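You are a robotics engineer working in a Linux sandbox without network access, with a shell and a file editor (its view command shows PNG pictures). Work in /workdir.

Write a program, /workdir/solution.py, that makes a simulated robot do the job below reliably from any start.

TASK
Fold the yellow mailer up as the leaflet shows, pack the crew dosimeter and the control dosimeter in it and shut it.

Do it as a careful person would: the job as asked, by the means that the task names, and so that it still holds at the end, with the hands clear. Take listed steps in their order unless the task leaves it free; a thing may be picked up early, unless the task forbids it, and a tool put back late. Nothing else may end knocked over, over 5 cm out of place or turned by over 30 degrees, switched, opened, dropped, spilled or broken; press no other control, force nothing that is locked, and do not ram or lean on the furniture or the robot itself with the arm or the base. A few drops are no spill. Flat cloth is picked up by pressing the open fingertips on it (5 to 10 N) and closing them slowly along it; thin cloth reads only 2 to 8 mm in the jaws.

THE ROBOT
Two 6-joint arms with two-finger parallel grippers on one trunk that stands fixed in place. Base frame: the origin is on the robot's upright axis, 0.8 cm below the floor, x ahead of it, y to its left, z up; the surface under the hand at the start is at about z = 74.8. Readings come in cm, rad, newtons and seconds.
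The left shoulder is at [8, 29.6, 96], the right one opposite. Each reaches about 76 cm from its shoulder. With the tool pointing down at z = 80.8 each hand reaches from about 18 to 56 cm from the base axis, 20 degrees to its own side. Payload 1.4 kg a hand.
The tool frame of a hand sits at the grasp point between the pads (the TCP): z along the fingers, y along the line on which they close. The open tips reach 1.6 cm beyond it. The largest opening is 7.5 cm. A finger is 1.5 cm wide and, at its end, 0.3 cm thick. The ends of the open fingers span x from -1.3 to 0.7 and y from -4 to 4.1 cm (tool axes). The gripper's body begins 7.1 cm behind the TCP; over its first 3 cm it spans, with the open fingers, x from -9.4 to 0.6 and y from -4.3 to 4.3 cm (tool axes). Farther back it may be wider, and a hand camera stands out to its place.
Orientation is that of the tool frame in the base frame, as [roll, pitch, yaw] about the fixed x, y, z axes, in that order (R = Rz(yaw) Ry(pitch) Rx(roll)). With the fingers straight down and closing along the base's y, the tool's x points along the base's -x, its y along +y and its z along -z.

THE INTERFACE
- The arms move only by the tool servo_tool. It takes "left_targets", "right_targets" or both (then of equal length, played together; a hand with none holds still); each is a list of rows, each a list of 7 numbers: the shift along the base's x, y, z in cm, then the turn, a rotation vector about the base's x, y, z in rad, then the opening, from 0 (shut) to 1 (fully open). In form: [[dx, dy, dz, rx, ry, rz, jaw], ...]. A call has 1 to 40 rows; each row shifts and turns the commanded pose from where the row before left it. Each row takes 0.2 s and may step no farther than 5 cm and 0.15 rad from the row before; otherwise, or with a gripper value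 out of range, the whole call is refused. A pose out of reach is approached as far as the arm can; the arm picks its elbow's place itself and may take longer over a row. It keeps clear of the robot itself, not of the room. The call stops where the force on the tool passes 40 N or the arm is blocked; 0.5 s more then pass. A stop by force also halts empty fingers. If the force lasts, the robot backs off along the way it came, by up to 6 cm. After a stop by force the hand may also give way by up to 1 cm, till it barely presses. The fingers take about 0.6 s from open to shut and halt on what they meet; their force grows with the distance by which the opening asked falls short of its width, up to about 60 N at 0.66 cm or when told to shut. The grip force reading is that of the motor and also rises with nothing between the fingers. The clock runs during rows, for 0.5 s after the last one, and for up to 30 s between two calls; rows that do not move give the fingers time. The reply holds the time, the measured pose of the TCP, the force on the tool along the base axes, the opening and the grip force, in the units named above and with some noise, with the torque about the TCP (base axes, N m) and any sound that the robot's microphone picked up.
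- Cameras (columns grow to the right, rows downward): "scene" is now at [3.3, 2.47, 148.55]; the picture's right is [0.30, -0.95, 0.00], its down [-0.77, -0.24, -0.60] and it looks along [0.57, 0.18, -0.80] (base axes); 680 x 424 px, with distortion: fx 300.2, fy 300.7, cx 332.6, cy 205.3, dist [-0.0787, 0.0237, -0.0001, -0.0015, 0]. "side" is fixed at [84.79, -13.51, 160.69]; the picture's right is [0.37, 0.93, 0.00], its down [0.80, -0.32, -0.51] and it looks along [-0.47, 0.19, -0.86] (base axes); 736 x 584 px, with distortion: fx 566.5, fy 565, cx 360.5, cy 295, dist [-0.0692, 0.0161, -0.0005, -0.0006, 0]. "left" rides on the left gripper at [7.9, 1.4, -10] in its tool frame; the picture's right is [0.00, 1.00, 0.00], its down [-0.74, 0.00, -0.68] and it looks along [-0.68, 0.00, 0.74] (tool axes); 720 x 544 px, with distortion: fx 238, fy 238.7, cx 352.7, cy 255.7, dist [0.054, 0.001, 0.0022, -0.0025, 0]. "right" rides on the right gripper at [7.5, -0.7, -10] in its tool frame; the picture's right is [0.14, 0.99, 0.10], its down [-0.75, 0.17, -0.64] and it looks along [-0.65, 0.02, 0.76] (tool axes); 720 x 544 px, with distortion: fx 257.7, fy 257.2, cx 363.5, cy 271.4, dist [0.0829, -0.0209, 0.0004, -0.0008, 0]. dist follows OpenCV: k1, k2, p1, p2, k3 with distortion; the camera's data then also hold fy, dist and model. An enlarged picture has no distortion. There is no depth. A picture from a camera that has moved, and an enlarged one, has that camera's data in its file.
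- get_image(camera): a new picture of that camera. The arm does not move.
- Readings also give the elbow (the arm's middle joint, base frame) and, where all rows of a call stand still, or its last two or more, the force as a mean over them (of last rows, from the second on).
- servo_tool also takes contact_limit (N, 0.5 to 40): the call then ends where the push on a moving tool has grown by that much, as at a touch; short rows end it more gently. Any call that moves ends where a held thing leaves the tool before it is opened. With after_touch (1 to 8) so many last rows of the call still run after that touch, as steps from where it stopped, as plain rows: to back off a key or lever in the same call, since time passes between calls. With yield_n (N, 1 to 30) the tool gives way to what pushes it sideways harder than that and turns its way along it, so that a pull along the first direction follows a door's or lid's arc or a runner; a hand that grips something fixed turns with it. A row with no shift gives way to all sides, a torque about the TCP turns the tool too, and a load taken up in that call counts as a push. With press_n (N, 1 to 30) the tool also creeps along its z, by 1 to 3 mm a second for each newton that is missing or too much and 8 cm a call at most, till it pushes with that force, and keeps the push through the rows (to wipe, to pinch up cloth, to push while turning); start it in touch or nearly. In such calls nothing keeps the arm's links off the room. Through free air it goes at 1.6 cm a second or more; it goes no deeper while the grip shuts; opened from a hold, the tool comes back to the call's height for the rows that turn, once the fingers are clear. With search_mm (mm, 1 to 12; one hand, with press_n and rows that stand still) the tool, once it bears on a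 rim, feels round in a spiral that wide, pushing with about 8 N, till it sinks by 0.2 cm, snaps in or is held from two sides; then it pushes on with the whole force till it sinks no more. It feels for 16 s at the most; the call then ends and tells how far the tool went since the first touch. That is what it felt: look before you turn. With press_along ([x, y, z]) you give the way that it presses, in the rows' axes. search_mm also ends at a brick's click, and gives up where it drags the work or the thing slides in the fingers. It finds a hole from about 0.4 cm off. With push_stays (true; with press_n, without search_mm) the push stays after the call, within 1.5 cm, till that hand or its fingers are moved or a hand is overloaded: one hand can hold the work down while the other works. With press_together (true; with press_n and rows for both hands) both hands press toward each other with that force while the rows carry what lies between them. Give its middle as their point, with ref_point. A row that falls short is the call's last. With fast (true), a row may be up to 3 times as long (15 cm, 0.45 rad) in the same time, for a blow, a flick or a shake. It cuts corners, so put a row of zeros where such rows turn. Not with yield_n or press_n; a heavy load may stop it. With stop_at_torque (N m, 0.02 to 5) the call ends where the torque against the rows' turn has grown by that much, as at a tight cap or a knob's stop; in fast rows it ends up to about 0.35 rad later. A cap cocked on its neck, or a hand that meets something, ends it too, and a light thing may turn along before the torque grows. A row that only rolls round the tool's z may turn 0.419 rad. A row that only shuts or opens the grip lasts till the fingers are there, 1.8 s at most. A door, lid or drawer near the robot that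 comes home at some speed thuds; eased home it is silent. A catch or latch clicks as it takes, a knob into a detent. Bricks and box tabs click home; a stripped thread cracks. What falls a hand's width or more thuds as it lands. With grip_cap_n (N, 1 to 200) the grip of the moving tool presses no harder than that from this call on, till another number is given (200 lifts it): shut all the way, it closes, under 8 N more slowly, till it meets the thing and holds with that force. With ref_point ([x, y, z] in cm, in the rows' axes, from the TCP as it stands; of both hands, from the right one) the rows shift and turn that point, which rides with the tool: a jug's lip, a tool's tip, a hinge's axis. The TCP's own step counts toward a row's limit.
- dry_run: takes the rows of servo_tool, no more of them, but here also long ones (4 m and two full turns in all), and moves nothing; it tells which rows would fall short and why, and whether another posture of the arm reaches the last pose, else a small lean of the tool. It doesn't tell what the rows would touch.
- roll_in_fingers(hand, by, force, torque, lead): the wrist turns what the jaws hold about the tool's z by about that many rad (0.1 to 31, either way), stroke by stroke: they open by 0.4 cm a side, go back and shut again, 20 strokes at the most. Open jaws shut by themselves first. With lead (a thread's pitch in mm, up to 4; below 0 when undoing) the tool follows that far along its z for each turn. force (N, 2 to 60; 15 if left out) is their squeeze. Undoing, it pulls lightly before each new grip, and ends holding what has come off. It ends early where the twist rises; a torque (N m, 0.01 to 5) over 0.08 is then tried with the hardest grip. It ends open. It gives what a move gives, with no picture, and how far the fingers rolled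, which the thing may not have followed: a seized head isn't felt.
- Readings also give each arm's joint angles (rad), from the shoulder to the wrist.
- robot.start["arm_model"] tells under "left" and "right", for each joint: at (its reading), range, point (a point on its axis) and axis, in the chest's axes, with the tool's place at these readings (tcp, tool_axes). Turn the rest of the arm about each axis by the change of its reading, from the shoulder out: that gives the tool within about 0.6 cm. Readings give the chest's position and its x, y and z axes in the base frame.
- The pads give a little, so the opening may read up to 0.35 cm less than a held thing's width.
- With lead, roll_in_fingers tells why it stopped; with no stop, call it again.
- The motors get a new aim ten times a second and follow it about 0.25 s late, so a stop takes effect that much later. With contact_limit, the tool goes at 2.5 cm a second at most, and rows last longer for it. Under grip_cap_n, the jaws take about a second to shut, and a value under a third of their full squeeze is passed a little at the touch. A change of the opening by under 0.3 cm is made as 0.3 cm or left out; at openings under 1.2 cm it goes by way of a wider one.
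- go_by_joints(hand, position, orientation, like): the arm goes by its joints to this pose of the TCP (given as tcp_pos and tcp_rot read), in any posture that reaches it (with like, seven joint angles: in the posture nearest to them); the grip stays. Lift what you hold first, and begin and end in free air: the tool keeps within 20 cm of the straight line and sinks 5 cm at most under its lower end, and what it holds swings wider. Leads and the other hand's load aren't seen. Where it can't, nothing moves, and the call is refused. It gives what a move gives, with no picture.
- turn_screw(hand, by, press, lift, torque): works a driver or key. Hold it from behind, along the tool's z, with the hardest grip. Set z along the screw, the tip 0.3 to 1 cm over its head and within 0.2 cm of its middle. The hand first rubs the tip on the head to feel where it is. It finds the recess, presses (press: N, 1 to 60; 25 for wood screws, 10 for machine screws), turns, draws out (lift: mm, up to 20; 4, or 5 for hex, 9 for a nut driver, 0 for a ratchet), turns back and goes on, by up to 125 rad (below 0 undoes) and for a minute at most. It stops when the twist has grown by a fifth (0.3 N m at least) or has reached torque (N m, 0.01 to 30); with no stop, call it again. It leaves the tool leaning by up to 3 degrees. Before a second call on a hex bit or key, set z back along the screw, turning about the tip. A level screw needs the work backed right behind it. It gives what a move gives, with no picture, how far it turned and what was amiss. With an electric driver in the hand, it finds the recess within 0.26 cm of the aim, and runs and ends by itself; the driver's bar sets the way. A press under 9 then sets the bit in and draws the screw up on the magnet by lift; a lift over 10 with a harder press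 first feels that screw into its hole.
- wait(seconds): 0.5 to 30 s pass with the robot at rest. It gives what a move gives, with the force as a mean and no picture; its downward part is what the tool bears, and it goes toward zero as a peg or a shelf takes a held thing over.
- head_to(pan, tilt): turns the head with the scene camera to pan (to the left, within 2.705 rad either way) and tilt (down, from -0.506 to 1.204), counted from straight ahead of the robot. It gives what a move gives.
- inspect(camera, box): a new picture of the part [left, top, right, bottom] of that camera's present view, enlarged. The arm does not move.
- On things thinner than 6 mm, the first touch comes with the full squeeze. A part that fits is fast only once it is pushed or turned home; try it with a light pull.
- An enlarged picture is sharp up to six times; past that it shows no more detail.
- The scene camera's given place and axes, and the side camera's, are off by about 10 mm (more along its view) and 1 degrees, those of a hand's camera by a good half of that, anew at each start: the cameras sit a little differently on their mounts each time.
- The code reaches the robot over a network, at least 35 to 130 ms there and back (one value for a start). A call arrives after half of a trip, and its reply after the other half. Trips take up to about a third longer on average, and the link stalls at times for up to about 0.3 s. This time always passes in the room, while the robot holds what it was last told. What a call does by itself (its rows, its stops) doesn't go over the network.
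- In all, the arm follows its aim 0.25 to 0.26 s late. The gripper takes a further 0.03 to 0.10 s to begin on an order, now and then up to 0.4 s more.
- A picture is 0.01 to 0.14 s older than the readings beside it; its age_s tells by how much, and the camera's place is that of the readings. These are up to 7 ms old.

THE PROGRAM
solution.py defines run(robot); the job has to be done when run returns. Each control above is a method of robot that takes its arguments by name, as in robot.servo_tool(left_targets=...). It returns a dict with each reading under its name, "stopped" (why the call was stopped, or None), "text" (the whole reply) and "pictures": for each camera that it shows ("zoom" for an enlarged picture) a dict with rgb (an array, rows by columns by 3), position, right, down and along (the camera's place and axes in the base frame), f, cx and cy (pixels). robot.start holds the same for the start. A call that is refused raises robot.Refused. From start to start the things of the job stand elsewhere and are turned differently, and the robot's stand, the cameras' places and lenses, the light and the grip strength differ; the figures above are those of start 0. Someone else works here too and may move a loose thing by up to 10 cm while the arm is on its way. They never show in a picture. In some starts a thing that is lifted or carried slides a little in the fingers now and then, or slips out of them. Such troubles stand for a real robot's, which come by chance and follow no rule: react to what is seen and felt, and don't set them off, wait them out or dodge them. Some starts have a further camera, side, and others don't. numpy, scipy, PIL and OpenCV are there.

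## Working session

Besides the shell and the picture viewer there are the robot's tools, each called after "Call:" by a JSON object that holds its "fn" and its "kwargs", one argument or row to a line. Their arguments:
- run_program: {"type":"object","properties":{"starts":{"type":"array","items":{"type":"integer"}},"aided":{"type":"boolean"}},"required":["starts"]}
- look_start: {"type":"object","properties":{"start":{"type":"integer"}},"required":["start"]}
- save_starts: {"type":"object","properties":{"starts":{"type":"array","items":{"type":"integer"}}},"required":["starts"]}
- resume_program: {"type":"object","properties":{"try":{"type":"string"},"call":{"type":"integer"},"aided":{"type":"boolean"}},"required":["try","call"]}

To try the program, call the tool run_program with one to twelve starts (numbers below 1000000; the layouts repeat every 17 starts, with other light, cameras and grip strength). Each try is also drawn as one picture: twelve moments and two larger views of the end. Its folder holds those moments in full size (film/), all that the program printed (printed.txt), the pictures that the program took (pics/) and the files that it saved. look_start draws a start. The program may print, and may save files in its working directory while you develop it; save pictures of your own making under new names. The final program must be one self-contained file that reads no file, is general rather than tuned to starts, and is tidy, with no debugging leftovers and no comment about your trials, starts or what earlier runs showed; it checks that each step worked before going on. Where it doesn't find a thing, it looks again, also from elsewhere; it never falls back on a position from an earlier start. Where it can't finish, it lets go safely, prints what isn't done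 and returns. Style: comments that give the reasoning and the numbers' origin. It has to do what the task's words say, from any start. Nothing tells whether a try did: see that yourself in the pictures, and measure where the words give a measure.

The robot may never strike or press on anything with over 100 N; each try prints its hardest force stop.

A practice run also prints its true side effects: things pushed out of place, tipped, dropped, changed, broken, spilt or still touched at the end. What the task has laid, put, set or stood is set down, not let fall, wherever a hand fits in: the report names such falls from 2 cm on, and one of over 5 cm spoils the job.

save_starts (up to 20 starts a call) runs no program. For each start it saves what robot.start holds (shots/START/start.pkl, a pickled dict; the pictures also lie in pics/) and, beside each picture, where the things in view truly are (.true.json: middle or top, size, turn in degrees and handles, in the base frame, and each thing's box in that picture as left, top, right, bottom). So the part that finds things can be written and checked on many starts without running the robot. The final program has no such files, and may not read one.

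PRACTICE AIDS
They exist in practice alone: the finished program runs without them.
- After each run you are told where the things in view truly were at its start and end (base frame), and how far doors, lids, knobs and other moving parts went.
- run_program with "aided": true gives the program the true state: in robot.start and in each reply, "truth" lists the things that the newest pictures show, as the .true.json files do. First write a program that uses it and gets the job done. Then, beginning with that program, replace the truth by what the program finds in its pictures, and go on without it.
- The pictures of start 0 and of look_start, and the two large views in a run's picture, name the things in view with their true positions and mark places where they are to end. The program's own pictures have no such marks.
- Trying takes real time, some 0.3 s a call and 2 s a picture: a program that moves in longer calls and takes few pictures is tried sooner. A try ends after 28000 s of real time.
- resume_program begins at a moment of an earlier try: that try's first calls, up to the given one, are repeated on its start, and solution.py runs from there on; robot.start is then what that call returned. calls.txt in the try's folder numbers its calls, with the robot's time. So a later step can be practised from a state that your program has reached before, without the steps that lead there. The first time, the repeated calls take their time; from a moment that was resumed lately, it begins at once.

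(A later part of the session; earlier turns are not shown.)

```bash
cd /workdir/dev && cat job1.py
```

```text
    # ------------------------------------------------------------ ears and side walls
    # The light mailer slides at any touch, so one hand holds its front wall while the other folds.

    def grip_front(self, s, gap=0, up=0, out=0, push=0):
        """Hand s across the front wall, leaning out of the other arm's way till its fingers just clear the side wall."""
        L, W, H = self.sizes
        return self.frame().at(s, (L / 2 - 4.9, -W / 2 - 0.05 - out, H - 2.4 + up), 51, 1, -90, gap, push=-push * Z)

    def take_front(self, s):
        """Pinches the front wall, sets it upright and brings the mailer square before the robot."""
        if self.holder == (s, 'front') and self.holds(s):
            return
        self.let_go()
        rig, box = self.rig, self.look(dict(STANDING, front=10))
        out = (box['H'] - 1.5) * cosd(box['front'])
        rig.move({s: [self.grip_front(s, 5, up, out) for up in (5, 0.3)]})
        closing = [self.grip_front(s, 5 * k, 0.3, out * (0.4 + 0.6 * k)) for k in np.linspace(1, 0, 6)]
        self.pinch(s, closing, FULL_GRIP, 'front wall')
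        self.holder, up = (s, 'front'), rig.pose(s).pos[2] - self.grip_front(s).pos[2]
        box.update(x=self.home[0], y=self.home[1], yaw=-90, front=89)
        rig.move({s: self.grip_front(s, up=up, push=2)}, speed=5, hold=0.4)
        box = self.look(STANDING)
        require(np.hypot(box['x'] - self.home[0], box['y'] - self.home[1]) < 3, 'the mailer has not come along')

    def fold_ears(self, s):
        """Sweeps a fingertip round each ear's crease till the ear lies nearly on its wall."""
        self.take_front(-s)
        rig, (L, W, H), frame = self.rig, self.sizes, self.frame()

        def back(a, r=0.46 * W - 1.6, behind=0):
            # Low on the ear, or the push would fold the back wall instead; but not so low as to slip under it.
            z, pitch, spin = (np.interp(a, (20, 75, 160), marks) for marks in ((1.2, 2.3, 1.8), (25, 25, 36), (15, 15, 30)))
            u, v = r * cosd(a) + 0.4 * sind(a), r * sind(a) - 0.6 * cosd(a)  # beside the ear by half a fingertip
            return frame.at(s, (L / 2 - 0.22 + u, W / 2 + behind - v, z + 0.15 * behind), 46, pitch, spin)

        def front(a, r=3.2, z=H - 2.6):
            u, v = r * cosd(a) + 0.6 * sind(a), r * sind(a) - 0.4 * cosd(a)
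            return frame.at(s, (L / 2 - 0.22 + u, v - W / 2, z), 36, -5, -90)

        rig.move({s: [moved(back(0, 10), 3 * Z), back(0, 8, 2.7), back(0, behind=2.7)]})
        rig.move({s: [back(a) for a in range(4, 165, 20)]}, speed=6)
        rig.wait(SET)
        rig.move({s: [back(a) for a in (140, 115, 90)] + [back(35, 7)]}, speed=8)
        rig.move({s: [front(25, 10, 4), front(-15, 8.5), front(-30, 4)]})
        rig.move({s: [front(a) for a in range(0, 169, 24)]}, speed=6, hold=3)
        rig.move({s: [front(a) for a in (140, 115, 90)] + [front(35, 8), self.aside(s)]}, speed=10, hold=0.2)
        ears = ('back ear', s), ('front ear', s)
        box = self.look({**STANDING, **dict.fromkeys(ears, 10)}, dict.fromkeys(ears, 88),
                        scan=dict.fromkeys(ears, range(-8, 90, 12)))
        require(min(box[ear] for ear in ears) > 65, f'a {HAND[s]} ear does not stay folded')

    def under_side(self, s, r, angle):
        """A fingertip under the side flap, r from its crease."""
        lean, pitch = (np.interp(angle, (25, 92), ends) for ends in ((50, 40), (20, 32)))
        return self.frame().at(s, polar(self.box['L'] / 2, -1, r, angle, 0.3), lean, pitch)

    def raise_side(self, s):
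        """Lifts the mailer by its front wall, gets a finger under the side flap and stands that up."""
        self.take_front(-s)
        rig, held, end = self.rig, self.rig.aim[-s], 2 * self.box['H'] + 0.4
        rig.move({-s: moved(held, 4.5 * Z + 0.7 * X), s: self.under_side(s, end + 3, 9)})
        rig.move({s: [self.under_side(s, end + 2, 5), self.under_side(s, end - 2, 8)]}, speed=6)
        rig.move({-s: held, s: self.under_side(s, end - 2, 22)}, speed=6)
        require(self.holds(-s), 'the front wall has slipped from the jaws')
        rig.move({s: [self.under_side(s, end - 2, a) for a in (40, 60, 78, 92)]}, speed=8, hold=4)
        easing = [self.under_side(s, end + beyond, a) for beyond, a in ((-2, 70), (-2, 40), (3, 30))]
        rig.move({s: easing + [self.aside(s)]}, speed=8, hold=0.2)
        outer, top = ('outer', s), ('top', s)
        box = self.look({**STANDING, outer: 10, top: 10}, {outer: 45, top: 5}, scan={outer: range(0, 80, 10)})
        require(box[outer] > 28, f'the {HAND[s]} side flap does not stay up')

    def lean_lid(self, s):
        """Pinches a wing and bends the lid back on the back wall, so that the wings clear the side flaps.

        The wall is left upright: if it leans back, its ears stand higher than the side walls that are to roll over them.
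        """
        rig, (L, W, H), box = self.rig, self.sizes, self.box

        def at(back, lid, out=0, gap=0):
            frame = self.frame().swung((0, W / 2, 0), back - 90).swung((0, W / 2, H), lid)
            return frame.at(s, (L / 2 + out, W / 2, H + 0.4 * W + 0.3 * out), 58, 0, -90, gap)

        rig.move({s: [at(box['back'], box['lid'], out, 5) for out in (H + 3, 0)]})
        self.pinch(s, at(box['back'], box['lid']), FULL_GRIP, 'wing')
        rig.move({s: [at(98, 0), at(104, -28)]}, speed=4, hold=1.6)  # the wall stops at 92, and the arms give the rest
        rig.move({s: at(97, -10)}, speed=4, hold=0.4)
        free = rig.aim[s]._replace(gap=5)
        rig.move({s: [free, at(95, -10, H + 3, 5), self.aside(s)]}, hold=0.2)
        box = self.look(STANDING, dict(back=88, lid=-6))
        require(box['back'] > 82 and self.closed < 3, 'the lid does not lean back from an upright wall')

    def roll_side(self, s):
        """With the outer finger behind the wall, the inner one rolls the flap over it and down, ending in a pinch."""
        self.take_front(-s)
        if ('inner', -s) not in self.box:  # once a side is locked, it keeps the back wall upright
            self.lean_lid(s)
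        rig, (L, _, H), frame = self.rig, self.sizes, self.frame()
        outer, top, inner, r = ('outer', s), ('top', s), ('inner', s), H - 1.8

        def over(a, lean, gap=None, force=2, up=0):
            place = (L / 2 - 0.3 - r * sind(a) + 0.3 * cosd(a), -1, H + 0.2 + r * cosd(a) + 0.15 * sind(a) + up)
            gap = gap or (r * sind(a) + 0.8) / cosd(lean)
            return frame.at(s, place, lean, 32, gap=gap, finger=1, push=-force * outward(a))

        def seat(lean, force):
            return frame.at(s, (L / 2 - 0.3, -1, H + 1 - r), lean, 32, push=-force * Z)

        if self.box.get(inner, 0) < 20:
            rig.move({s: [self.under_side(s, 2 * H + beyond, 25) for beyond in (4, -1.6)]})
            rig.move({s: [self.under_side(s, 2 * H - 1.6, a) for a in (40, 60, 78, 92)]}, speed=8)
            require(np.linalg.norm(rig.lag(s)) < 1.5, f'the {HAND[s]} side flap catches on something')
            start = [over(10, 35, 4), over(30, 30, 5.5)]
        else:  # rolled before, it has stayed curled
            start = [moved(over(55, 25, 5.8), -s * out * Y) for out in (2 * H + 2, H)]
        rig.move({s: start + [over(55, 25, 5.8), over(80, 22, 5.6)]}, speed=5, grip_cap_n=FULL_GRIP)
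        rig.move({s: [over(100, 15), over(120, 7), over(140, 0, force=0)]}, speed=4)
        require(np.linalg.norm(rig.lag(s)) < 1.8, f'the {HAND[s]} inner wall catches on something')
        # The tabs scrape on the floor short of their slots. Pinched leaning inward and then straightened,
        # the double wall lifts them over it; leaned inward again and pressed, it drives them in, each with a click.
        rig.clicks = 0
        for inward in -8, -11, -14:
            rig.move({s: over(156, inward, force=0, up=0.7)}, speed=4)
            rig.move({s: seat(inward, 0)}, speed=4, hold=1.6, grip_cap_n=20)
            for lean in -3, 2, 7:
                if lean < 7 or rig.reading(s).gap > 0.9:  # the double wall is 0.6 thick
                    rig.move({s: seat(lean, 2)}, speed=4, hold=0.4)
            for lean, force in (-6, 7), (-12, 7), (-17, 7), (-18, 11):
                if rig.clicks < 2:
                    rig.move({s: seat(lean, force)}, speed=4, hold=0.4)
            if rig.clicks >= 2:
                break
        rig.move({s: seat(-4, 6)}, speed=4)
        free = self.eased(s)._replace(gap=2.5)
        rig.move({s: [rig.aim[s]._replace(gap=1.5), free, moved(free, 4 * Z - 1.5 * X), self.aside(s)]}, hold=0.2)
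        box = self.look({**STANDING, outer: 8, inner: 10}, dict.fromkeys((outer, top, inner), 90 if rig.clicks else 45),
                        scan={outer: (45, 60, 75, 90)})
        require(box[outer] > 78, f'the {HAND[s]} tabs are not in their slots')
```

```bash
cd /workdir/dev && cat job2.py job3.py harness.py mk.py
```

```text
    # ------------------------------------------------------------ packing

    def grip_brick(self, s, frame, up=0, gap=0, place=(0, 0), lean=0):
        """The jaws on a dosimeter's long sides, pitched so that in the box they clear both front wall and lid."""
        return frame.at(s, (place[0], place[1] - 1.3, 0.7 + up), lean, 29, gap=gap)

    def approach(self, brick):
        """The best way to take a dosimeter: the joints' leeway, the hand, and the frame along the dosimeter."""
        ways = [(s, Frame(*brick.foot, yaw)) for s in SIDES for yaw in (brick.yaw - 90, brick.yaw + 90)
                if cosd(yaw + 90) > -0.25 and s * brick.foot[1] < 5]
        return max(((min(leeway(s, self.grip_brick(s, frame, up)) for up in (0, 6)), s, frame) for s, frame in ways),
                   key=lambda way: way[0])

    def carry(self, name, brick):
        """Lays a dosimeter in its half of the box; ends early where it has been moved or slips from the jaws."""
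        rig, (L, _, H), half = self.rig, self.sizes, self.halves[name]
        _, s, frame = self.approach(brick)

        def loaded():
            return rig.aim[s].gap == 0 and 3.5 < rig.reading(s).gap < 6

        def inside(z, v=0, gap=0):
            return self.grip_brick(s, self.frame(), up + z, gap, (s * half * (width / 2 + 0.55), v), -7 * s * half)

        def beside(z):
            return self.grip_brick(s, self.frame(), z, place=(L / 2 + 9, 0))

        def set_down(path):
            rig.move({s: path}, speed=5)
            free = self.eased(s)._replace(gap=width + 0.9)
            rig.move({s: free}, hold=0.4)
            rig.move({s: moved(free, 2.5 * Z)}, speed=10)

        rig.move({s: self.grip_brick(s, frame, 6, 7.5)}, speed=15, hold=0.4)
        near = find_dosimeter(self.eyes.hand(s), name, self.table, self.box['z'], self.hue)
        if near and np.linalg.norm(near.foot - brick.foot) < 2 and abs(sind(near.yaw - brick.yaw)) < 0.2:
            frame.origin = near.foot
            rig.move({s: [self.grip_brick(s, frame, up, 7.5) for up in (3.5, 0)]}, speed=6)
            rig.move({s: self.grip_brick(s, frame)}, hold=1, grip_cap_n=20)
        width, up = rig.reading(s).gap, frame.place(s, rig.tip(s))[2] - 0.7
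        try:
            if loaded():  # low over the table, so that it would not fall far
                rig.move({s: [self.grip_brick(s, frame, 1.8), beside(1.8)]}, speed=10, hold=0.2)
            if loaded():
                self.look(PLACE)
                rig.move({s: [beside(H + 2.8), inside(H + 2.8)]}, speed=10)
                if loaded():
                    set_down([inside(0.8), inside(0.45, 0.3)])
                rig.move({s: [inside(H, -2, 2), beside(H + 2)]}, speed=10)
        finally:
            if loaded():
                set_down([self.eased(s)._replace(pos=np.r_[rig.pose(s).pos[:2], beside(up + 0.3).pos[2]])])
        rig.move({s: self.lifted(s, 2) + [self.parked(s)]}, speed=15, hold=0.2)

    def packed(self, name):
        """Whether a quarter or more of the dosimeter's top, of some 40 square cm, shows over the box's floor."""
        box = self.look(dict(PLACE, lid=8, tuck=8))
        coloured = from_above(self.views[0], tint(self.views[0], name, self.hue), box['z'] + THICK) > 0.1
        return (coloured & drawn([corners(box)['floor']])).sum() * CELL ** 2 > 10

    def pack(self, name):
        self.let_go()
        if not self.halves:
            half = 1 if self.dosimeter('crew').foot[1] < self.dosimeter('control').foot[1] else -1
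            self.halves = dict(crew=half, control=-half)
        for _ in range(6):
            if self.packed(name):
                return
            brick = self.dosimeter(name)
            side = brick.foot[1] - self.box['y']
            # The hand needs 20 between it and the box's middle, and its camera has to stay ahead of the robot's beam.
            if self.approach(brick)[0] > 0.15 and abs(side) > 20 and brick.foot[0] > BEAM + 18:
                self.carry(name, brick)
            else:
                self.shove(brick, (max(41, self.free(-30, 30)[0] + 7), self.box['y'] + 29 * np.sign(side)))
        raise Failed(f'the {name} dosimeter does not get into the box')

    # ------------------------------------------------------------ the lid

    @property
    def closed(self):
        """The lid's angle from upright."""
        return self.box['back'] + self.box['lid'] - 90

    def lid_frame(self, closed=0):
        """The frame that has the lid upright over the back wall, when it is in fact closed by that angle."""
        _, W, H = self.sizes
        frame = self.frame()
        frame.origin += H * cosd(self.box['back']) * frame.axes[:, 1]
        return frame.swung((0, W / 2, H), closed)

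    def take_lid(self, s):
        """Comes down over the tuck flap and pinches the lid's upper edge, drawing it 10 degrees forward into reach."""
        self.let_go()
        self.look(dict(PLACE, lid=8, tuck=5), dict(front=90, back=89))
        L, W, H = self.sizes

        def at(up, opened):
            place = (L / 2 - 4 + 1.5 * up, W / 2 + opened * W * sind(10 - self.closed), H + W - 2 + up)
            return self.lid_frame(10).at(s, place, 48, 0, -90, 5 * opened)

        self.rig.move({s: [at(4, 1), at(0, 1)]})
        self.pinch(s, [at(0, opened) for opened in (0.7, 0.35, 0)], FULL_GRIP, 'lid')
        self.holder = s, 'lid'
        self.look(dict(PLACE, lid=5), dict(lid=11, tuck=0))

    def fold_wing(self, s):
        """Sweeps a fingertip round the wing's crease, as for the ears, while the other hand holds the lid."""
        self.take_lid(-s)
        rig, (L, W, H), frame, wing = self.rig, self.sizes, self.lid_frame(self.closed), ('wing', s)

        def at(a, r=H - 2.2, force=0):
            u, v = r * cosd(a) + 0.6 * sind(a), r * sind(a) - 0.4 * cosd(a)
            return frame.at(s, (L / 2 - 0.82 + u, W / 2 - v, H + 0.58 * W), 58, np.interp(a, (20, 150), (-5, 30)), -90,
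                            push=(-force * sind(a), -force * cosd(a), 0))

        rig.move({s: [at(-10, 11), at(-18, 7), at(-45, H - 1.4)]})
        rig.move({s: [at(a, force=2.5 * (0 < a < 150)) for a in range(0, 169, 24)]}, speed=6)
        rig.wait(SET - 2)
        rig.move({s: [at(a) for a in (140, 115, 90)] + [at(35, 8), self.aside(s)]}, speed=10, hold=0.2)
        box = self.look({**PLACE, 'lid': 5, wing: 10}, {wing: 92}, scan={wing: range(0, 110, 12)})
        require(box[wing] > 75, f'the {HAND[s]} wing does not stay folded')

    def fold_tuck(self, s):
        """Pinches the tuck flap and bends it past square. The wrist tips by 75 degrees; the lid leans back for more."""
        self.take_front(-s)
        rig, (L, W, H) = self.rig, self.sizes

        def at(closed, tipped, up=0, gap=0):
            frame = self.lid_frame(closed).swung((0, W / 2, H + W - 0.2), tipped - closed)
            return frame.at(s, (L / 2 - 6.5 + up, W / 2, H + W + 1.1 + up), 32, 0, -90, gap)

        tipped = max(10, self.closed + self.box['tuck'])
        above = at(self.closed, tipped, 5, 5)
        rig.move({s: [moved(above, -8 * s * Y), above, at(self.closed, tipped, 0, 5)]})
        self.pinch(s, at(self.closed, tipped), FULL_GRIP, 'tuck flap')
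        rig.move({s: [at(-15, max(tipped, 25)), at(-40, 55), at(-42, 75)]}, speed=6, hold=2)
        # The lid is drawn forward again as far as the wrist allows, and let go about where both creases rest.
        closed = max((c for c in range(-15, 25, 5) if min(leeway(s, at(c, c + 48, up)) for up in (0, 4.5)) > 0.12),
                     default=-20)
        rig.move({s: [at(-20, 60), at(closed, closed + 48)]}, speed=6, hold=1)
        leaving = [at(closed - 12, closed + 44, up, gap) for up, gap in ((0, 0), (0, 4), (4.5, 4))]
        rig.move({s: leaving + [self.aside(s)]}, hold=0.2)
        expected = dict(back=89, lid=closed - 18, tuck=60)
        box = self.look(dict(PLACE, lid=10, tuck=10), expected, scan=dict(tuck=(0, 30, 60)))
        require(box['tuck'] > 45, 'the tuck flap does not stay folded')

    def view_lid(self, s):
        """Measures the lid from the side, by a hand's camera: from above, a half open lid has a shut one's outline."""
        self.rig.move({s: self.frame().at(s, (self.box['L'] / 2 + 12, 0, 5), 32, 0, -90, 7.5)}, hold=0.4)
        self.look(dict(PLACE, lid=10, tuck=12), scan=dict(lid=range(-10, 91, 10), tuck=(30, 60, 90)), hand=s)

    def astride(self, s, closed, folded, push=(0, 0, 0), off=0.1):
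        """The jaws astride the tuck flap's crease, one fingertip on the flap and the other on or over the lid."""
        _, W, H = self.sizes
        crease = (0, W / 2, H + 0.3) + (W - 0.2) * forward(closed)  # a leaning fingertip's corner hangs 0.3 lower
        on_flap = crease + 2.6 * forward(closed + folded) + off * forward(closed + folded - 90)
        _, v, z = crease - 3.2 * forward(closed) + off * forward(closed - 90) - on_flap
        frame, gap = self.lid_frame().swung(on_flap, max(-5, np.degrees(np.arctan2(z, v)))), min(np.hypot(v, z), 5.2)
        aim = reachable(s, [frame.at(s, on_flap + gap / 2 * Y, lean, 0, -90, gap) for lean in range(36, 67, 6)])
        return aim._replace(push=self.frame().axes @ push)

    def shut_lid(self, s):
        """One finger lowers the lid while the other steers the tuck flap in behind the front wall."""
        self.let_go()
        self.view_lid(-s)
        rig, (_, W, H) = self.rig, self.sizes

        def clearing(by):
            """How far the lid is closed when the flap, hanging straight down, clears the front wall by that much."""
            return np.degrees(np.arccos((H - 0.55 + by) / (W - 0.2)))

        def stop(behind, out=0, up=0, push=0):
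            """The other hand's fingertip behind the back wall, to take the push on the flap."""
            place = (out - 0.5, W / 2 + 0.4 + behind, H - 1.6 + up)
            return self.lid_frame().at(-s, place, 42, 0, -90, push=-push * Y)

        start = self.astride(s, self.closed, self.box['tuck'], off=2)
        rig.move({s: [moved(start, Z - 12 * s * Y), start]})
        for closed, folded in zip(np.linspace(self.closed, clearing(3), 4), (62, 70, 76, 80)):
            rig.move({s: self.astride(s, closed, folded, -Z)}, speed=6)
        rig.move({-s: [stop(3, 14, 3), stop(3), stop(1.5)]})
        rig.move({-s: stop(0)}, speed=4)
        trim = 0 * Z  # makes up for what the soft arm has lagged so far
        for by, tipped in (2.3, 150), (1.6, 168), (1, 184), (0, 186), (-0.7, 186), (-1.3, 184):
            steering = self.astride(s, clearing(by), tipped - clearing(by), (0, 2.5, -1.5))
            rig.move({s: moved(steering, trim), -s: stop(0, push=2.5)}, speed=4)
            trim = np.clip(0.3 * trim + 0.7 * rig.lag(s), -1.5, 1.5)
        for by, folded in (-1.5, 60), (-2, 30), (-3, 15):  # the flap's finger swings out over the front wall
            rig.move({s: moved(self.astride(s, clearing(by), folded, -2 * Z), trim / 2), -s: stop(0.3)}, speed=4)
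        rig.move({s: self.astride(s, 90, 0, -6 * Z)}, speed=3)
        rig.wait(SET + 3)
        rig.move({s: self.lifted(s, 4) + [self.aside(s)], -s: [stop(2), stop(2, 2, 4), self.aside(-s)]}, speed=6)
        self.box.update(lid=90, tuck=90)
        self.view_lid(-s)
        require(self.closed > 84, 'the lid does not stay shut')
        rig.move({hand: self.parked(hand) for hand in SIDES})

# The steps, in the leaflet's order.
STEPS = [('find the mailer', Job.survey),
         ('make room', Job.make_room),
         ('slide the blank within reach', Job.slide),
         ('fold the front and back walls', Job.fold_walls),
         ('turn the mailer round', Job.turn_round),
         ('fold the right ears', Job.fold_ears, RIGHT),
         ('fold the left ears', Job.fold_ears, LEFT),
         ('raise the left wall', Job.raise_side, LEFT),
         ('lock the left wall', Job.roll_side, LEFT),
         ('raise the right wall', Job.raise_side, RIGHT),
         ('lock the right wall', Job.roll_side, RIGHT),
         ('pack the crew dosimeter', Job.pack, 'crew'),
         ('pack the control dosimeter', Job.pack, 'control'),
         ('fold the right wing', Job.fold_wing, RIGHT),
         ('fold the left wing', Job.fold_wing, LEFT),
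         ('fold the tuck flap', Job.fold_tuck, RIGHT),
         ('shut the lid', Job.shut_lid, RIGHT)]
TRIES = 3


def run(robot):
    job = Job(robot)
    for i, (_, step, *arguments) in enumerate(STEPS):
        for _ in range(TRIES):
            try:
                step(job, *arguments)
                break
            except (Failed, robot.Refused) as trouble:
                print(f'Letting go: {trouble}.')
                job.stand_back()
        else:
            print('Not done: ' + ', '.join(what for what, *_ in STEPS[i:]) + '.')
            return
    print('The mailer is folded, packed and shut.')

# ================================================================ development harness
import sys, time, pickle, json, base64, zlib, traceback
np.set_printoptions(precision=1, suppress=True, linewidth=200)
SH={'front wall':'F','back wall':'B','lid':'lid','tuck flap':'tuck'}
KEY={'F':'front','B':'back','lid':'lid','tuck':'tuck'}
for _s,_a in HAND.items():
    for _n,_k,_m in (('front ear','fe','front ear'),('back ear','be','back ear'),('outer wall','O','outer'),('wall top','T','top'),('inner wall','I','inner'),('lid wing','W','wing')):
        SH[_a+' '+_n]=_a[0]+_k; KEY[_a[0]+_k]=(_m,_s)
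TRUTH={}; HIST=[]; LOOKS=[]
def say(*a):
    with open('log.txt','a') as f: print(*a,file=f)
def vec(v,n=1): return '['+' '.join(f'{x:.{n}f}' for x in v)+']'
def angs(r):
    T={t['name'].replace('yellow mailer ',''):t for t in r.get('truth',[])}; m=T.get('yellow mailer')
    return (f"{vec(m['centre'])} {m['yaw']:.0f}/{m['tilt']} " if m else '')+' '.join(f"{SH[n]}={T[n]['now']:.0f}" for n in SH if n in T and abs(T[n]['now'])>1.5)
def boxtext(b): return f"{vec([b[k] for k in 'xyz'])} {b['yaw']:.0f}/{b.get('tilt',0):.0f} "+' '.join(f"{k}={b[n]:.0f}" for k,n in KEY.items() if abs(b.get(n,0))>1.5)
class Spy:
    def __init__(s,robot): s.r=robot; s.Refused=robot.Refused; s.start=robot.start if 'left_tcp_pos' in robot.start else robot.wait(seconds=.5); s.t=s.start['t']; s.last=s.start
    def __getattr__(s,name):
        def call(**kw):
            r=getattr(s.r,name)(**kw); s.t=r.get('t',s.t); s.last=r
            for t in r.get('truth',[]): TRUTH[t['name'].replace('yellow mailer ','')]=t
            return r
        return call
def caller():
    f=sys._getframe(2); return f'{f.f_code.co_name}:{f.f_lineno-f.f_code.co_firstlineno}'
_move=Rig.move
def move(self,paths,*a,**kw):
    tag=caller(); ends={s:p if isinstance(p,Aim) else p[-1] for s,p in paths.items()}
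    for s,p in paths.items():
        m=min(leeway(s,x) for x in ([p] if isinstance(p,Aim) else p))
        if m<.05: say('   IK!',tag,s,round(m,2))
    try: _move(self,paths,*a,**kw)
    finally:
        r=self.reply; out=f"{r['t']:.0f} {tag}"
        for s,e in ends.items(): out+=f" {HAND[s][0]} e{vec(self.pose(s).pos-e.pos)} F{vec(self.force(s),0)}"+(f" g{self.reading(s).gap}" if self.reading(s).gap>.05 else '')
        known=('t:','left_','right_','left joints','right joints','chest','head pan')
        say(out,*[l[:90] for l in r['text'].split('\n') if not l.startswith(known)],'::',angs(r))
        HIST.append(dict(tag=tag,t=r['t'],aim=dict(self.aim),pose={s:self.pose(s) for s in SIDES},truth=r.get('truth')))
Rig.move=move
_look=Job.look
def look(self,*a,**kw):
    tag=caller()
    before=dict(self.box)
    try: return _look(self,*a,**kw)
    finally:
        LOOKS.append(dict(tag=tag,a=a,kw=kw,before=before,after=dict(self.box),truth=dict(TRUTH),
            views=[{k:(cv2.imencode('.png',v)[1] if k in('rgb','hidden') else v) for k,v in vars(w).items() if k!='yellow'} for w in self.views]))
        pickle.dump(LOOKS,open('looks.pkl','wb'))
        say('   LOOK',tag,vec(self.views[0].support(self.box,2.5),0),boxtext(self.box),'  TRUE',angs(self.robot.last))
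Job.look=look
def plain(x):
    if isinstance(x,(Aim,Brick)): return (type(x).__name__,*x)
    if isinstance(x,dict): return {k:plain(v) for k,v in x.items()}
    if isinstance(x,list): return [plain(v) for v in x]
    return x
def fancy(x):
    if isinstance(x,tuple) and len(x) and isinstance(x[0],str) and x[0] in('Aim','Brick'): return globals()[x[0]](*x[1:])
    if isinstance(x,dict): return {k:fancy(v) for k,v in x.items()}
    return x
def parts(job): return dict(job=job,rig=job.rig,eyes=job.eyes)
def checkpoint(job,i):
    job.rig.wait(.5)
    st={n:plain({k:v for k,v in vars(o).items() if k not in('robot','rig','eyes','views')}) for n,o in parts(job).items()}
    if st['eyes']['whole']: st['eyes']['whole']['rgb']=np.zeros_like(st['eyes']['whole']['rgb'])
    CHECK[i]=(job.robot.t,st); pickle.dump(CHECK,open('check.pkl','wb')); pickle.dump(plain(HIST),open('hist.pkl','wb'))
CHECK={}; RESUME=None; SIDE={}
def snap(job,size=22):
    r=job.robot
    if 'x' not in job.box: return
    if 'c' not in SIDE:
        try: SIDE['c']=View(r.get_image(camera='side')['pictures']['side'])
        except r.Refused: SIDE['c']=None
    p=job.frame().origin+6*Z; v=SIDE['c']
    if v is None: job.eyes.scene(p,size); return
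    m=v.project(p)[0][0]; h=size*v.focal/np.linalg.norm(p-v.pos)*[1,.8]
    r.inspect(camera='side',box=np.r_[np.maximum(m-h,0),np.minimum(m+h,v.size)].astype(int).tolist())
def run(robot):
    job=Job(Spy(robot))
    if RESUME:
        for n,o in parts(job).items(): vars(o).update(fancy(pickle.loads(zlib.decompress(base64.b64decode(RESUME[min(RESUME,key=lambda t:abs(t-job.robot.t))])))[n]))
    notes=[]
    try:
        for what,fn,*args in STEPS[FIRST:LAST]:
            step=fn.__name__+''.join(map(str,args))
            checkpoint(job,step); say('==',step); t0=time.process_time()
            for k in range(3):
                try: fn(job,*args); break
                except Failed as e:
                    say('RETRY',e); notes.append(f'{step}: {e}'); snap(job); job.stand_back()
                    if k==2: raise
            say('   cpu',round(time.process_time()-t0,1),'box',boxtext(job.box))
            snap(job)
        checkpoint(job,'end'); print('DONE',angs(job.rig.reply),notes)
    except Failed as e: print('FAILED',angs(job.rig.reply),notes); say('FAILED',e); snap(job)
    except Exception: print(traceback.format_exc()[-700:])
    pickle.dump(plain(HIST),open('hist.pkl','wb')); json.dump(TRUTH,open('truth.json','w'))
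#!/usr/bin/env python3
"""mk.py [-r RUN] first..last"""
import sys,pickle,glob,py_compile,base64,zlib,os
sys.path.insert(0,'/workdir/dev')
from lib import STEPS
D='/workdir/dev/'; a=sys.argv[1:]; run=None
if a[0]=='-r': run=a[1]; a=a[2:]
ALL=[f.__name__+''.join(map(str,x)) for _,f,*x in STEPS]
i,j=[[k for k,s in enumerate(ALL) if s.startswith(n)][0] if n else None for n in a[0].split('..')]
extra=f'\nFIRST,LAST={i},{None if j is None else j+1}\n'
if run:
    R={}
    for r in run.split(','):
        d=glob.glob(f'/workdir/runs/{r}')[0]; C=pickle.load(open(d+'/check.pkl','rb')); t,st=C.get(ALL[i]) or C[a[1]]
        L=[l.split() for l in open(d+'/calls.txt').read().strip().split('\n') if 'wait' in l]
        call=min(L,key=lambda l:abs(float(l[1])-t)); print(os.path.basename(d),'call',call[0],call[1],t)
        R[t]=base64.b64encode(zlib.compress(pickle.dumps(st)))
    extra+='RESUME='+repr(R)+'\n'
files=['core.py','see.py','eyes.py']+sorted(os.path.basename(f) for f in glob.glob(D+'job[0-8].py'))+['harness.py']
open('/workdir/solution.py','w').write('\n'.join(open(D+f).read() for f in files)+extra)
py_compile.compile('/workdir/solution.py',doraise=True)
```

```bash
cd /workdir/dev && cat see.py eyes.py
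```

```text
# ---------------------------------------------------------------- the mailer's shape

def blank(L, W, H):
    """The flat blank of a mailer L long, W deep and H high, in the proportions that its pictures show.

    x runs to the mailer's right and y toward its lid, from the middle of its floor. Each panel
    has the panel that it hangs on, a point on that crease, the way out from there, and its outline.
    """
    def both(half):
        return half + [(-x, y) for x, y in half[::-1]]

    a, b, c = L / 2, W / 2, L / 2 - 0.82
    lid, tuck = b + H, b + H + W - 0.2
    end, ear = tuck + H - 0.55, 0.46 * W
    corner = [(a - 3.47 + 2.2 * cosd(t), end - 2.2 + 2.2 * sind(t)) for t in (0, 22, 45, 68, 90)]
    notch = [(1.1 * sind(t), -lid + 1.1 * cosd(t)) for t in (18, 54, 90)]
    panels = {'floor': (None, (0, 0), (0, 1), both([(a, -b), (a, b)])),
              'front': ('floor', (0, -b), (0, -1), both(notch + [(a - .22, -lid), (a - .22, -b)])),
              'back': ('floor', (0, b), (0, 1), both([(a - .22, b), (a - .22, lid)])),
              'lid': ('back', (0, lid), (0, 1), both([(c, lid), (c, tuck)])),
              'tuck': ('lid', (0, tuck), (0, 1), both([(a - 1.27, tuck)] + corner))}
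    ears = [(0, .25), (ear - .4, .25), (ear, .65), (ear, .65 * H), (.55 * ear, H - .35), (0, H - .2)]
    wing = [(0, .15), (.325, .06 * W), (.53, .125 * W), (.735, .235 * W), (1, .44 * W), (1, W - 2.3), (0, W - .65)]
    for s in SIDES:
        for name, parent, x0, outline in (
                ('front ear', 'front', a - .22, [(x, -b - y) for x, y in ears]),
                ('back ear', 'back', a - .22, [(x, b + y) for x, y in ears]),
                ('wing', 'lid', c, [(x * (H - .85), lid + y) for x, y in wing]),
                ('outer', 'floor', a, [(0, -b), (H, -b), (H, b), (0, b)]),
                ('top', ('outer', s), a + H, [(0, .2 - b), (.52, .2 - b), (.52, b - .2), (0, b - .2)]),
                ('inner', ('top', s), a + H + .52, [(0, .25 - b), (H - .1, .58 - b), (H - .1, b - .58), (0, b - .25)])):
            panels[name, s] = (parent, (s * x0, 0), (s, 0), [(s * (x0 + x), y) for x, y in outline])
    return panels


def corners(state):
    """Each panel's corners in the base frame. The state holds the sizes L, W, H, the floor's place x, y, z, its
    yaw, its tilt about the back crease, and under each panel's name the angle by which that one is folded."""
    R = rot(Z, state['yaw'])
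    tilted = R @ rot(X, -state.get('tilt', 0))
    frames = {None: (tilted, [state[k] for k in 'xyz'] + (R - tilted)[:, 1] * state['W'] / 2)}
    result = {}
    for name, (parent, crease, way, outline) in blank(state['L'], state['W'], state['H']).items():
        R0, t0 = frames[parent]
        R = R0 @ rot((way[1], -way[0], 0), state[name]) if name in state else R0
        frames[name] = R, t0 + (R0 - R)[:, :2] @ crease
        result[name] = np.array(outline) @ R[:, :2].T + frames[name][1]
    return result


# ---------------------------------------------------------------- seeing

class View:
    """A picture with its camera. The rows of axes are the picture's right, its down and the way that it looks."""

    def __init__(self, picture):
        self.rgb = np.asarray(picture['rgb'], np.uint8)
        self.pos = np.array(picture['position'], float)
        self.axes = Rotation.from_matrix([picture[k] for k in ('right', 'down', 'along')]).as_matrix()
        self.focal = np.array([picture['f'], picture.get('fy', picture['f'])])
        self.centre = np.array([picture['cx'], picture['cy']])
        self.dist = np.array(picture.get('dist', np.zeros(5)), float)
        self.size = np.array(self.rgb.shape[1::-1])
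        self.hidden = np.zeros(self.rgb.shape[:2], np.uint8)
        self.doubt = (1.5, 1.5)  # cm and degrees by which the camera may be off
        # The share of red and green that blue lacks: the same on lit and on shaded card.
        red, green, blue = np.moveaxis(cv2.GaussianBlur(self.rgb.astype('f4'), (0, 0), 0.8), 2, 0)
        self.yellow = (np.minimum(red, green) - blue) / (np.minimum(red, green) + 15)

    def shifted(self, shift):
        return self.pos + shift[:3], self.axes @ turn(np.radians(shift[3:])).T

    def project(self, points, shift=np.zeros(6)):
        """Pixels of points, and whether each is near enough to the axis (within 66 degrees) for the lens's model."""
        pos, axes = self.shifted(shift)
        x, y, z = axes @ (np.atleast_2d(points) - pos).T
        depth = np.maximum(z, 0.45 * np.hypot(x, y) + 1e-6)
        x, y = x / depth, y / depth
        k1, k2, p1, p2, k3 = self.dist
        r2 = x * x + y * y
        gain = 1 + r2 * (k1 + r2 * (k2 + r2 * k3)) + 2 * (p1 * y + p2 * x)
        return self.centre + self.focal * np.c_[x * gain + p2 * r2, y * gain + p1 * r2], z >= depth

    def sample(self, image, pixels, mode=cv2.INTER_LINEAR):
        pixels = np.clip(pixels, -9, 9999).astype('f4').reshape(len(pixels), -1, 2)
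        return cv2.remap(image, pixels[..., 0], pixels[..., 1], mode).squeeze()

    def hide(self, shapes):
        """Marks what these convex shapes (the robot's parts) may cover."""
        for points in shapes:
            pixels, seen = self.project(points)
            if seen.sum() > 2:
                cv2.fillConvexPoly(self.hidden, cv2.convexHull(pixels[seen].astype('i4')), 1)
        self.hidden = cv2.dilate(self.hidden, np.ones((9, 9)))

    def rim(self, panels):
        """Points on the card's outline against the background: as weights on its corners, as pixels, and their
        outward normals in the picture."""
        points = np.vstack(list(panels.values()))
        cover, found, first = np.zeros_like(self.hidden), [], 0
        for ring in panels.values():
            counts = 1 + (np.linalg.norm(np.roll(ring, -1, 0) - ring, axis=1) / 0.45).astype(int)
            edge = np.repeat(np.arange(len(ring)), counts)
            share = np.concatenate([np.arange(n) / n for n in counts])[:, None]
            start, end = np.eye(len(points))[first + edge], np.eye(len(points))[first + (edge + 1) % len(ring)]
            cv2.fillPoly(cover, [np.round(self.project((start + share * (end - start)) @ points)[0]).astype('i4')], 1)
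            weights = start + (share + 0.5 / counts[edge, None]) * (end - start)
            pixels, seen = self.project(weights @ points)
            along = self.project((weights + 1e-3 * (end - start)) @ points)[0] - pixels
            normals = along[:, ::-1] * [-1, 1] / (np.linalg.norm(along, axis=1)[:, None] + 1e-12)
            found.append((weights[seen], pixels[seen], normals[seen]))
            first += len(ring)
        weights, pixels, normals = (np.concatenate(part) for part in zip(*found))
        if len(pixels) < 2:
            return weights[:0], pixels[:0], normals[:0]
        # An edge belongs to the outline where card covers one side of it and not the other.
        near = self.sample(cover, pixels[:, None] + normals[:, None] * np.c_[[-5, -2.5, 2.5, 5]], cv2.INTER_NEAREST)
        side = (near.astype(int) @ [1, 1, -1, -1] / 2).astype(int)
        keep = ((side != 0) & (self.sample(self.hidden, pixels, cv2.INTER_NEAREST) == 0)
                & (np.minimum(pixels, self.size - pixels).min(1) > 6))
        return weights[keep], pixels[keep], (normals * side[:, None])[keep]

    def edges(self, pixels, normals, reach):
        """Where, within reach pixels along each normal, yellow ends; and whether it does so clearly."""
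        steps = np.arange(-reach - 1.5, reach + 1.6, 0.5)
        probes = np.clip(pixels[:, None] + normals[:, None] * steps[:, None], 0, self.size - 1)
        profile = self.sample(self.yellow, probes).reshape(len(pixels), -1)
        drop, steps = profile[:, :-6] - profile[:, 6:], steps[3:-3]
        drop *= self.sample(self.hidden, probes[:, 3:-3], cv2.INTER_NEAREST).reshape(drop.shape) == 0
        best = (np.minimum(drop, 0.25 + 0.2 * drop) * (1 - 0.3 * abs(steps) / reach)).argmax(1)
        peak = drop[np.arange(len(drop)), best][:, None]
        weight = np.maximum(drop - 0.6 * peak, 1e-9) * (abs(steps - steps[best, None]) < 3)
        return pixels + normals * (weight @ steps / weight.sum(1))[:, None], peak[:, 0] > 0.13

    def overlap(self, state):
        """How many more yellow pixels than others the mailer's silhouette covers."""
        cover = np.zeros_like(self.hidden)
        for ring in corners(state).values():
            cv2.fillPoly(cover, [np.round(self.project(ring)[0]).astype('i4')], 1)
        card = np.percentile(self.yellow, 99.5)  # it fills a hundredth of the picture at least
        return np.sign(self.yellow[cover > self.hidden] - 0.62 * card).sum()

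    def support(self, state, within=1.5):
        """On how many of the outline's points the picture agrees to within so many pixels, and how many are in view."""
        _, pixels, normals = self.rim(corners(state))
        if len(pixels) < 2:
            return 0, 0
        found, clear = self.edges(pixels, normals, within + 2)
        return (clear & (np.linalg.norm(found - pixels, axis=1) < within)).sum(), len(pixels)


def fit(views, state, doubts, reaches):
    """Draws the model's outline onto the card's edges in the views, searching less far each round.

    doubts names the entries of the state that may change, and by about how much.
    The cameras give way too, as far as their own doubt allows. Returns the new state and the cameras' shifts.
    """
    names = list(doubts)
    sigma = np.concatenate([list(doubts.values())] + [np.repeat(view.doubt, 3) for view in views])
    cameras = [(view.pos, view.axes) for view in views]

    def unpack(x):
        x = x * sigma
        return {**state, **{k: state.get(k, 0) + d for k, d in zip(names, x)}}, x[len(names):].reshape(-1, 6)

    def misses(points, shifts):
        return np.concatenate([np.zeros(0)] + [((views[i].project(weights @ points, shifts[i])[0] - found) * normals).sum(1)
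                                               for i, weights, found, normals in matches])

    x = np.zeros(len(sigma))
    for reach in reaches:
        now, shifts = unpack(x)
        panels, matches = corners(now), []
        for i, view in enumerate(views):
            view.pos, view.axes = view.shifted(shifts[i])
            weights, pixels, normals = view.rim(panels)
            if len(pixels):
                found, clear = view.edges(pixels, normals, reach)
                matches.append((i, weights[clear], found[clear], normals[clear]))
            view.pos, view.axes = cameras[i]
        for _ in range(3):
            points = np.vstack(list(corners(unpack(x)[0]).values()))
            miss, slopes = misses(points, unpack(x)[1]), []
            for k, step in enumerate(1e-3 * np.eye(len(x))):
                now, shifts = unpack(x + step)
                slopes.append(1e3 * (misses(np.vstack(list(corners(now).values())) if k < len(names) else points, shifts) - miss))
            # Edges far from the model count less and less: they belong to something else.
            slopes, weight = np.array(slopes), 0.25 / (max(0.7, reach / 4) ** 2 + miss ** 2)
            x -= np.linalg.solve(slopes * weight @ slopes.T + np.eye(len(x)), slopes @ (weight * miss) + x)
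    return unpack(x)


BEAM = 17  # the robot's own shoulder beam ends here, a hand above the table
THICK = 1.8  # a dosimeter's height
Brick = namedtuple('Brick', 'foot yaw length width')
CELL = 0.4
PLAN = np.dstack(np.meshgrid(np.arange(0, 96, CELL), np.arange(-72, 72, CELL), indexing='ij'))  # x, y of a map of the table


def from_above(view, image, z):
    """An image of the view, drawn on the map as if all in it lay at the height z."""
    points = np.c_[PLAN.reshape(-1, 2), np.full(PLAN.size // 2, z)]
    return view.sample(image, view.project(points)[0].reshape(PLAN.shape))


def cell(point):
    return tuple(np.clip(np.round((point[:2] - PLAN[0, 0]) / CELL), 0, np.array(PLAN.shape[:2]) - 1).astype(int))


def drawn(rings):
    """The cells of the map that these polygons cover."""
    cover = np.zeros(PLAN.shape[:2], np.uint8)
    for ring in rings:
        cv2.fillPoly(cover, [np.round((np.array(ring)[:, :2] - PLAN[0, 0])[:, ::-1] / CELL).astype('i4')], 1)
    return cover


def depth_in(region):
    """How far each cell lies inside a region of the map."""
    return CELL * cv2.distanceTransform(region.astype(np.uint8), cv2.DIST_L2, 5)


def find_mailer(view, state, doubts, yaws):
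    """Slides and turns the mailer's silhouette over the map till it covers most yellow and least else."""
    yellow = from_above(view, view.yellow, state['z'])
    card = np.sort(yellow.ravel())[-int(200 / CELL ** 2)]  # however it is folded, more card than this shows
    votes = np.clip((yellow / card - 0.7) * 6, -1, 1).astype('f4')
    guesses = []
    for yaw in yaws:
        shadows = [view.pos + (ring - view.pos) * (state['z'] - view.pos[2]) / (ring[:, 2:] - view.pos[2])
                   for ring in corners({**state, 'x': 40, 'y': 0, 'yaw': yaw}).values()]
        stencil = drawn(shadows)[20:180, 100:260].astype('f4')  # 32 cm each way from that place
        stencil -= 0.7 * cv2.GaussianBlur(stencil, (0, 0), 5) * (stencil == 0)
        score = cv2.filter2D(votes, -1, stencil, borderType=cv2.BORDER_CONSTANT)
        x, y = PLAN[np.unravel_index(score.argmax(), score.shape)]
        guesses.append((score.max(), {**state, 'x': x, 'y': y, 'yaw': yaw}))
    peaks = [g for g, a, b in zip(guesses, guesses[1:] + guesses, guesses[-1:] + guesses) if g[0] >= max(a[0], b[0])]
    fits = [fit([view], guess, dict(doubts, x=3, y=3, yaw=6), (10, 8, 5, 3, 2))[0]
            for _, guess in sorted(peaks, key=lambda g: -g[0])[:4]]
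    return max(fits, key=lambda found: view.support(found)[0])


def find_table(view, state):
    """The table on the map: the even surface that borders on the blank, out to its edges and to the leaflet."""
    shade = np.log(cv2.GaussianBlur(view.rgb.astype('f4'), (0, 0), 1.2) + 10)
    slope = from_above(view, np.hypot(*np.gradient(shade, axis=(0, 1))).max(2), state['z'])
    shade, cover = from_above(view, shade, state['z']), drawn(corners(state).values())
    free = (cover == 0) & (PLAN[..., 0] > BEAM + 3) & (shade[..., 0] > 0)
    border = free & (cv2.dilate(cover, np.ones((19, 19))) > 0)
    even = free & (slope < max(0.018, 2.5 * np.percentile(slope[border], 25)))
    labels = cv2.connectedComponents(cv2.erode(even.astype(np.uint8), np.ones((5, 5))), connectivity=4)[1]
    names, counts = np.unique(labels[border & (labels > 0)], return_counts=True)
    if not len(names):
        raise Failed('the table is not seen')
    usual = np.median(shade[labels == names[counts.argmax()]], axis=0)
    alike = [k for k in names if abs(np.median(shade[labels == k], axis=0) - usual).max() < 0.3]
    bare = cv2.dilate(np.isin(labels, alike).astype(np.uint8), np.ones((9, 9)))
    # The table goes on under the blank and the dosimeters, but not where the blank overhangs it.
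    hull = cv2.fillConvexPoly(np.zeros_like(bare), cv2.convexHull(cv2.findNonZero(bare)), 1)
    return hull & cv2.morphologyEx(bare | cover, cv2.MORPH_CLOSE, np.ones((45, 45)))


def tint(view, name, card_hue):
    """Above 0 where a pixel has the colour of the orange (crew) or the blue (control) dosimeter."""
    red, green, blue = np.moveaxis(cv2.GaussianBlur(view.rgb.astype('f4'), (0, 0), 0.7) + 8, 2, 0)
    if name == 'crew':  # in any light its green / red is about 0.7 of the card's
        return np.minimum(0.85 - green / red / card_hue, 0.6 - blue / red)
    return np.minimum(0.62 - red / blue, 0.85 - green / blue)


def find_dosimeter(view, name, table, z, card_hue):
    """That dosimeter, lying on the table at the height z; None if it is not in the view."""
    colour = tint(view, name, card_hue)
    found = []
    for ring in cv2.findContours((colour > 0).astype(np.uint8), cv2.RETR_EXTERNAL, cv2.CHAIN_APPROX_NONE)[0]:
        rays = np.c_[cv2.undistortPoints((ring - view.centre) / view.focal, np.eye(3), view.dist)[:, 0], np.ones(len(ring))] @ view.axes
        if len(ring) < 30 or rays[:, 2].max() > -0.2:
            continue
        # A brick's plan is what its outline has in common when cast on the planes of its foot and of its top.
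        area, plan = cv2.intersectConvexConvex(*(cv2.convexHull((view.pos + rays * (h - view.pos[2]) / rays[:, 2:])[:, :2].astype('f4'))
                                                 for h in (z + 0.2, z + THICK - 0.2)))
        if area < 15:
            continue
        middle, (a, b), yaw = cv2.minAreaRect(plan)
        inside = cv2.drawContours(np.zeros(colour.shape, np.uint8), [ring], 0, 1, -1) > 0
        if 6 < max(a, b) < 11 and 2.2 < min(a, b) < 6.6 and area > 0.7 * a * b and (drawn([plan[:, 0]]) & table).any():
            found.append((np.percentile(colour[inside], 70), Brick(np.array([*middle, z]), yaw + 90 * (b > a), max(a, b), min(a, b))))
    strength, brick = max(found, key=lambda f: f[0], default=(0, None))
    return brick if strength > 0.07 else None

def hand_shapes(s, q, gap):
    """Convex lumps of points that hold an arm's fingers, palm, motor, camera and links."""
    pos, R, _, places = arm_at(s, q)
    lumps = [[(x, side * (gap / 2 + y), z) for x, z, thick in ((.7, 1.7, .3), (-.6, 1.7, .3), (.7, -1, .8), (.7, -6, 2.7), (-9, -6, 2.7))
              for y in (0, thick)] for side in SIDES]
    lumps += [list(product((-10, -5, .8), (-5, 0, 5), (-5.5, -9))), list(product((-8.5, -1), (-3, 3), (-9, -20))),
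              list(product((-2, 10.5), (-2, 2), (-10, -13.5)))]
    cube = np.array(list(product((-4, 4), repeat=3)))
    return [pos + np.array(lump) @ R.T for lump in lumps] + [np.r_[a + cube, b + cube] for a, b in zip(places[1:4], places[2:])]


def relative(state, pos, axes):
    """A camera's place and axes in the mailer's frame."""
    R = rot(Z, state['yaw'])
    return R.T @ (pos - [state[k] for k in 'xyz']), axes @ R


class Eyes:
    """Takes pictures whose cameras' places are corrected, and learns these corrections and the joints' offsets."""

    def __init__(self, rig):
        self.rig, self.robot = rig, rig.robot
        self.mounts = {s: np.zeros(6) for s in SIDES}
        self.head, self.whole = np.zeros(6), None
        self.trusted = False

    def finish(self, view, own=None):
        for s in SIDES:
            view.hide(hand_shapes(s, self.rig.joints(s), self.rig.reading(s).gap)[:3 if s == own else None])
        return view

    def scene(self, point=None, radius=0):
        """The head camera's whole picture, or an enlarged one of what lies within radius of a point."""
        if point is None:
            picture = self.whole = self.robot.get_image(camera='scene')['pictures']['scene']
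        else:
            whole = View(self.whole)
            middle = np.clip(whole.project(point, self.head)[0][0], 0, whole.size)
            half = radius * whole.focal / np.linalg.norm(point - whole.pos)
            box = np.r_[np.maximum(middle - half, 0), np.minimum(middle + half, whole.size)]
            picture = self.robot.inspect(camera='scene', box=box.astype(int).tolist())['pictures']['zoom']
        view = View(picture)
        view.pos, view.axes = view.shifted(self.head)
        if self.trusted:
            view.doubt = (0.1, 0.05)
        return self.finish(view)

    def hand(self, s):
        view, read = View(self.robot.get_image(camera=HAND[s])['pictures'][HAND[s]]), self.rig.reading(s)
        view.arm = s, self.rig.joints(s) - self.rig.offsets[s], read.rot.T @ (view.pos - read.pos), view.axes @ read.rot
        view.pos, view.axes = self.camera(view.arm, self.rig.offsets[s], self.mounts[s])
        view.doubt = (0.2, 0.4) if self.trusted else (2, 3)
        return self.finish(view, s)

    @staticmethod
    def camera(arm, offsets, mount):
        s, q, place, axes = arm
        pos, R = arm_at(s, q + offsets)[:2]
        return pos + R @ (place + mount[:3]), axes @ (R @ turn(np.radians(mount[3:]))).T

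    @staticmethod
    def resect(view, state):
        """Where the camera truly stood, in the frame of the flat blank that it shows; None if that is not clear."""
        start, tries = (view.pos, view.axes), []
        for nod in (0, 0), (5, 0), (-5, 0), (0, 5), (0, -5), (7, 7), (7, -7), (-7, 7), (-7, -7):
            view.pos, view.axes = view.shifted(np.r_[0, 0, 0, nod @ view.axes[:2]])
            for reaches in (30, 22, 14), (8, 4, 2):
                view.pos, view.axes = view.shifted(fit([view], state, {}, reaches)[1][0])
            hits, seen = view.support(state)
            tries.append((hits, seen, view.pos, view.axes))
            view.pos, view.axes = start
            if hits > max(60, 0.75 * seen):
                break
        hits, seen, pos, axes = max(tries, key=lambda t: t[0])
        return relative(state, pos, axes) if hits > max(60, 0.55 * seen) else None

    def calibrate(self, state, scene, sightings):
        """Finds the joints' offsets, the cameras' mounts, and the blank's true place and scale, that together explain
        where the cameras stood over the blank. scene and sightings pair views with their resections."""
        # What to expect of each unknown: the blank's x, y, z, yaw and scale, then each arm's offsets and mount.
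        sigma = np.r_[3, 3, 2, 3, 0.03, np.tile(np.r_[np.radians([1, 1.5, 1.5, 2, 1.5, 1]), [0.6] * 6], 2)]

        def unpack(x):
            x = x * sigma
            R = rot(Z, state['yaw'] + x[3])
            return x, dict(zip(SIDES, x[5:].reshape(2, 2, 6))), lambda pos, axes: (
                x[:3] + [state[k] for k in 'xyz'] + (1 + x[4]) * R @ pos, axes @ R.T)

        def head(placed):
            pos, axes = placed(*scene[1])
            return np.r_[pos - scene[0].pos, np.degrees(rotvec(axes.T @ scene[0].axes))]

        def misses(x):
            _, arms, placed = unpack(x)
            rows = [x, head(placed) / 1.5]
            for view, resection in sightings:
                (pos, axes), (true_pos, true_axes) = self.camera(view.arm, *arms[view.arm[0]]), placed(*resection)
                # Compared 15 cm ahead of the lens, where the fingertips are; the joints' play leaves 0.17 cm and 0.3 degrees.
                rows += [(pos + 15 * axes[2] - true_pos - 15 * true_axes[2]) / 0.17, np.degrees(rotvec(axes.T @ true_axes)) / 0.3]
            return np.concatenate(rows)

        x, arms, placed = unpack(least_squares(misses, np.zeros(len(sigma)), loss='soft_l1', f_scale=2.5, xtol=1e-4).x)
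        for s in SIDES:
            self.rig.offsets[s], self.mounts[s] = arms[s]
        self.head, self.trusted = head(placed), True
        return {**{k: state[k] + d for k, d in zip(('x', 'y', 'z', 'yaw'), x)}, **{k: state[k] * (1 + x[4]) for k in 'LWH'}}
```

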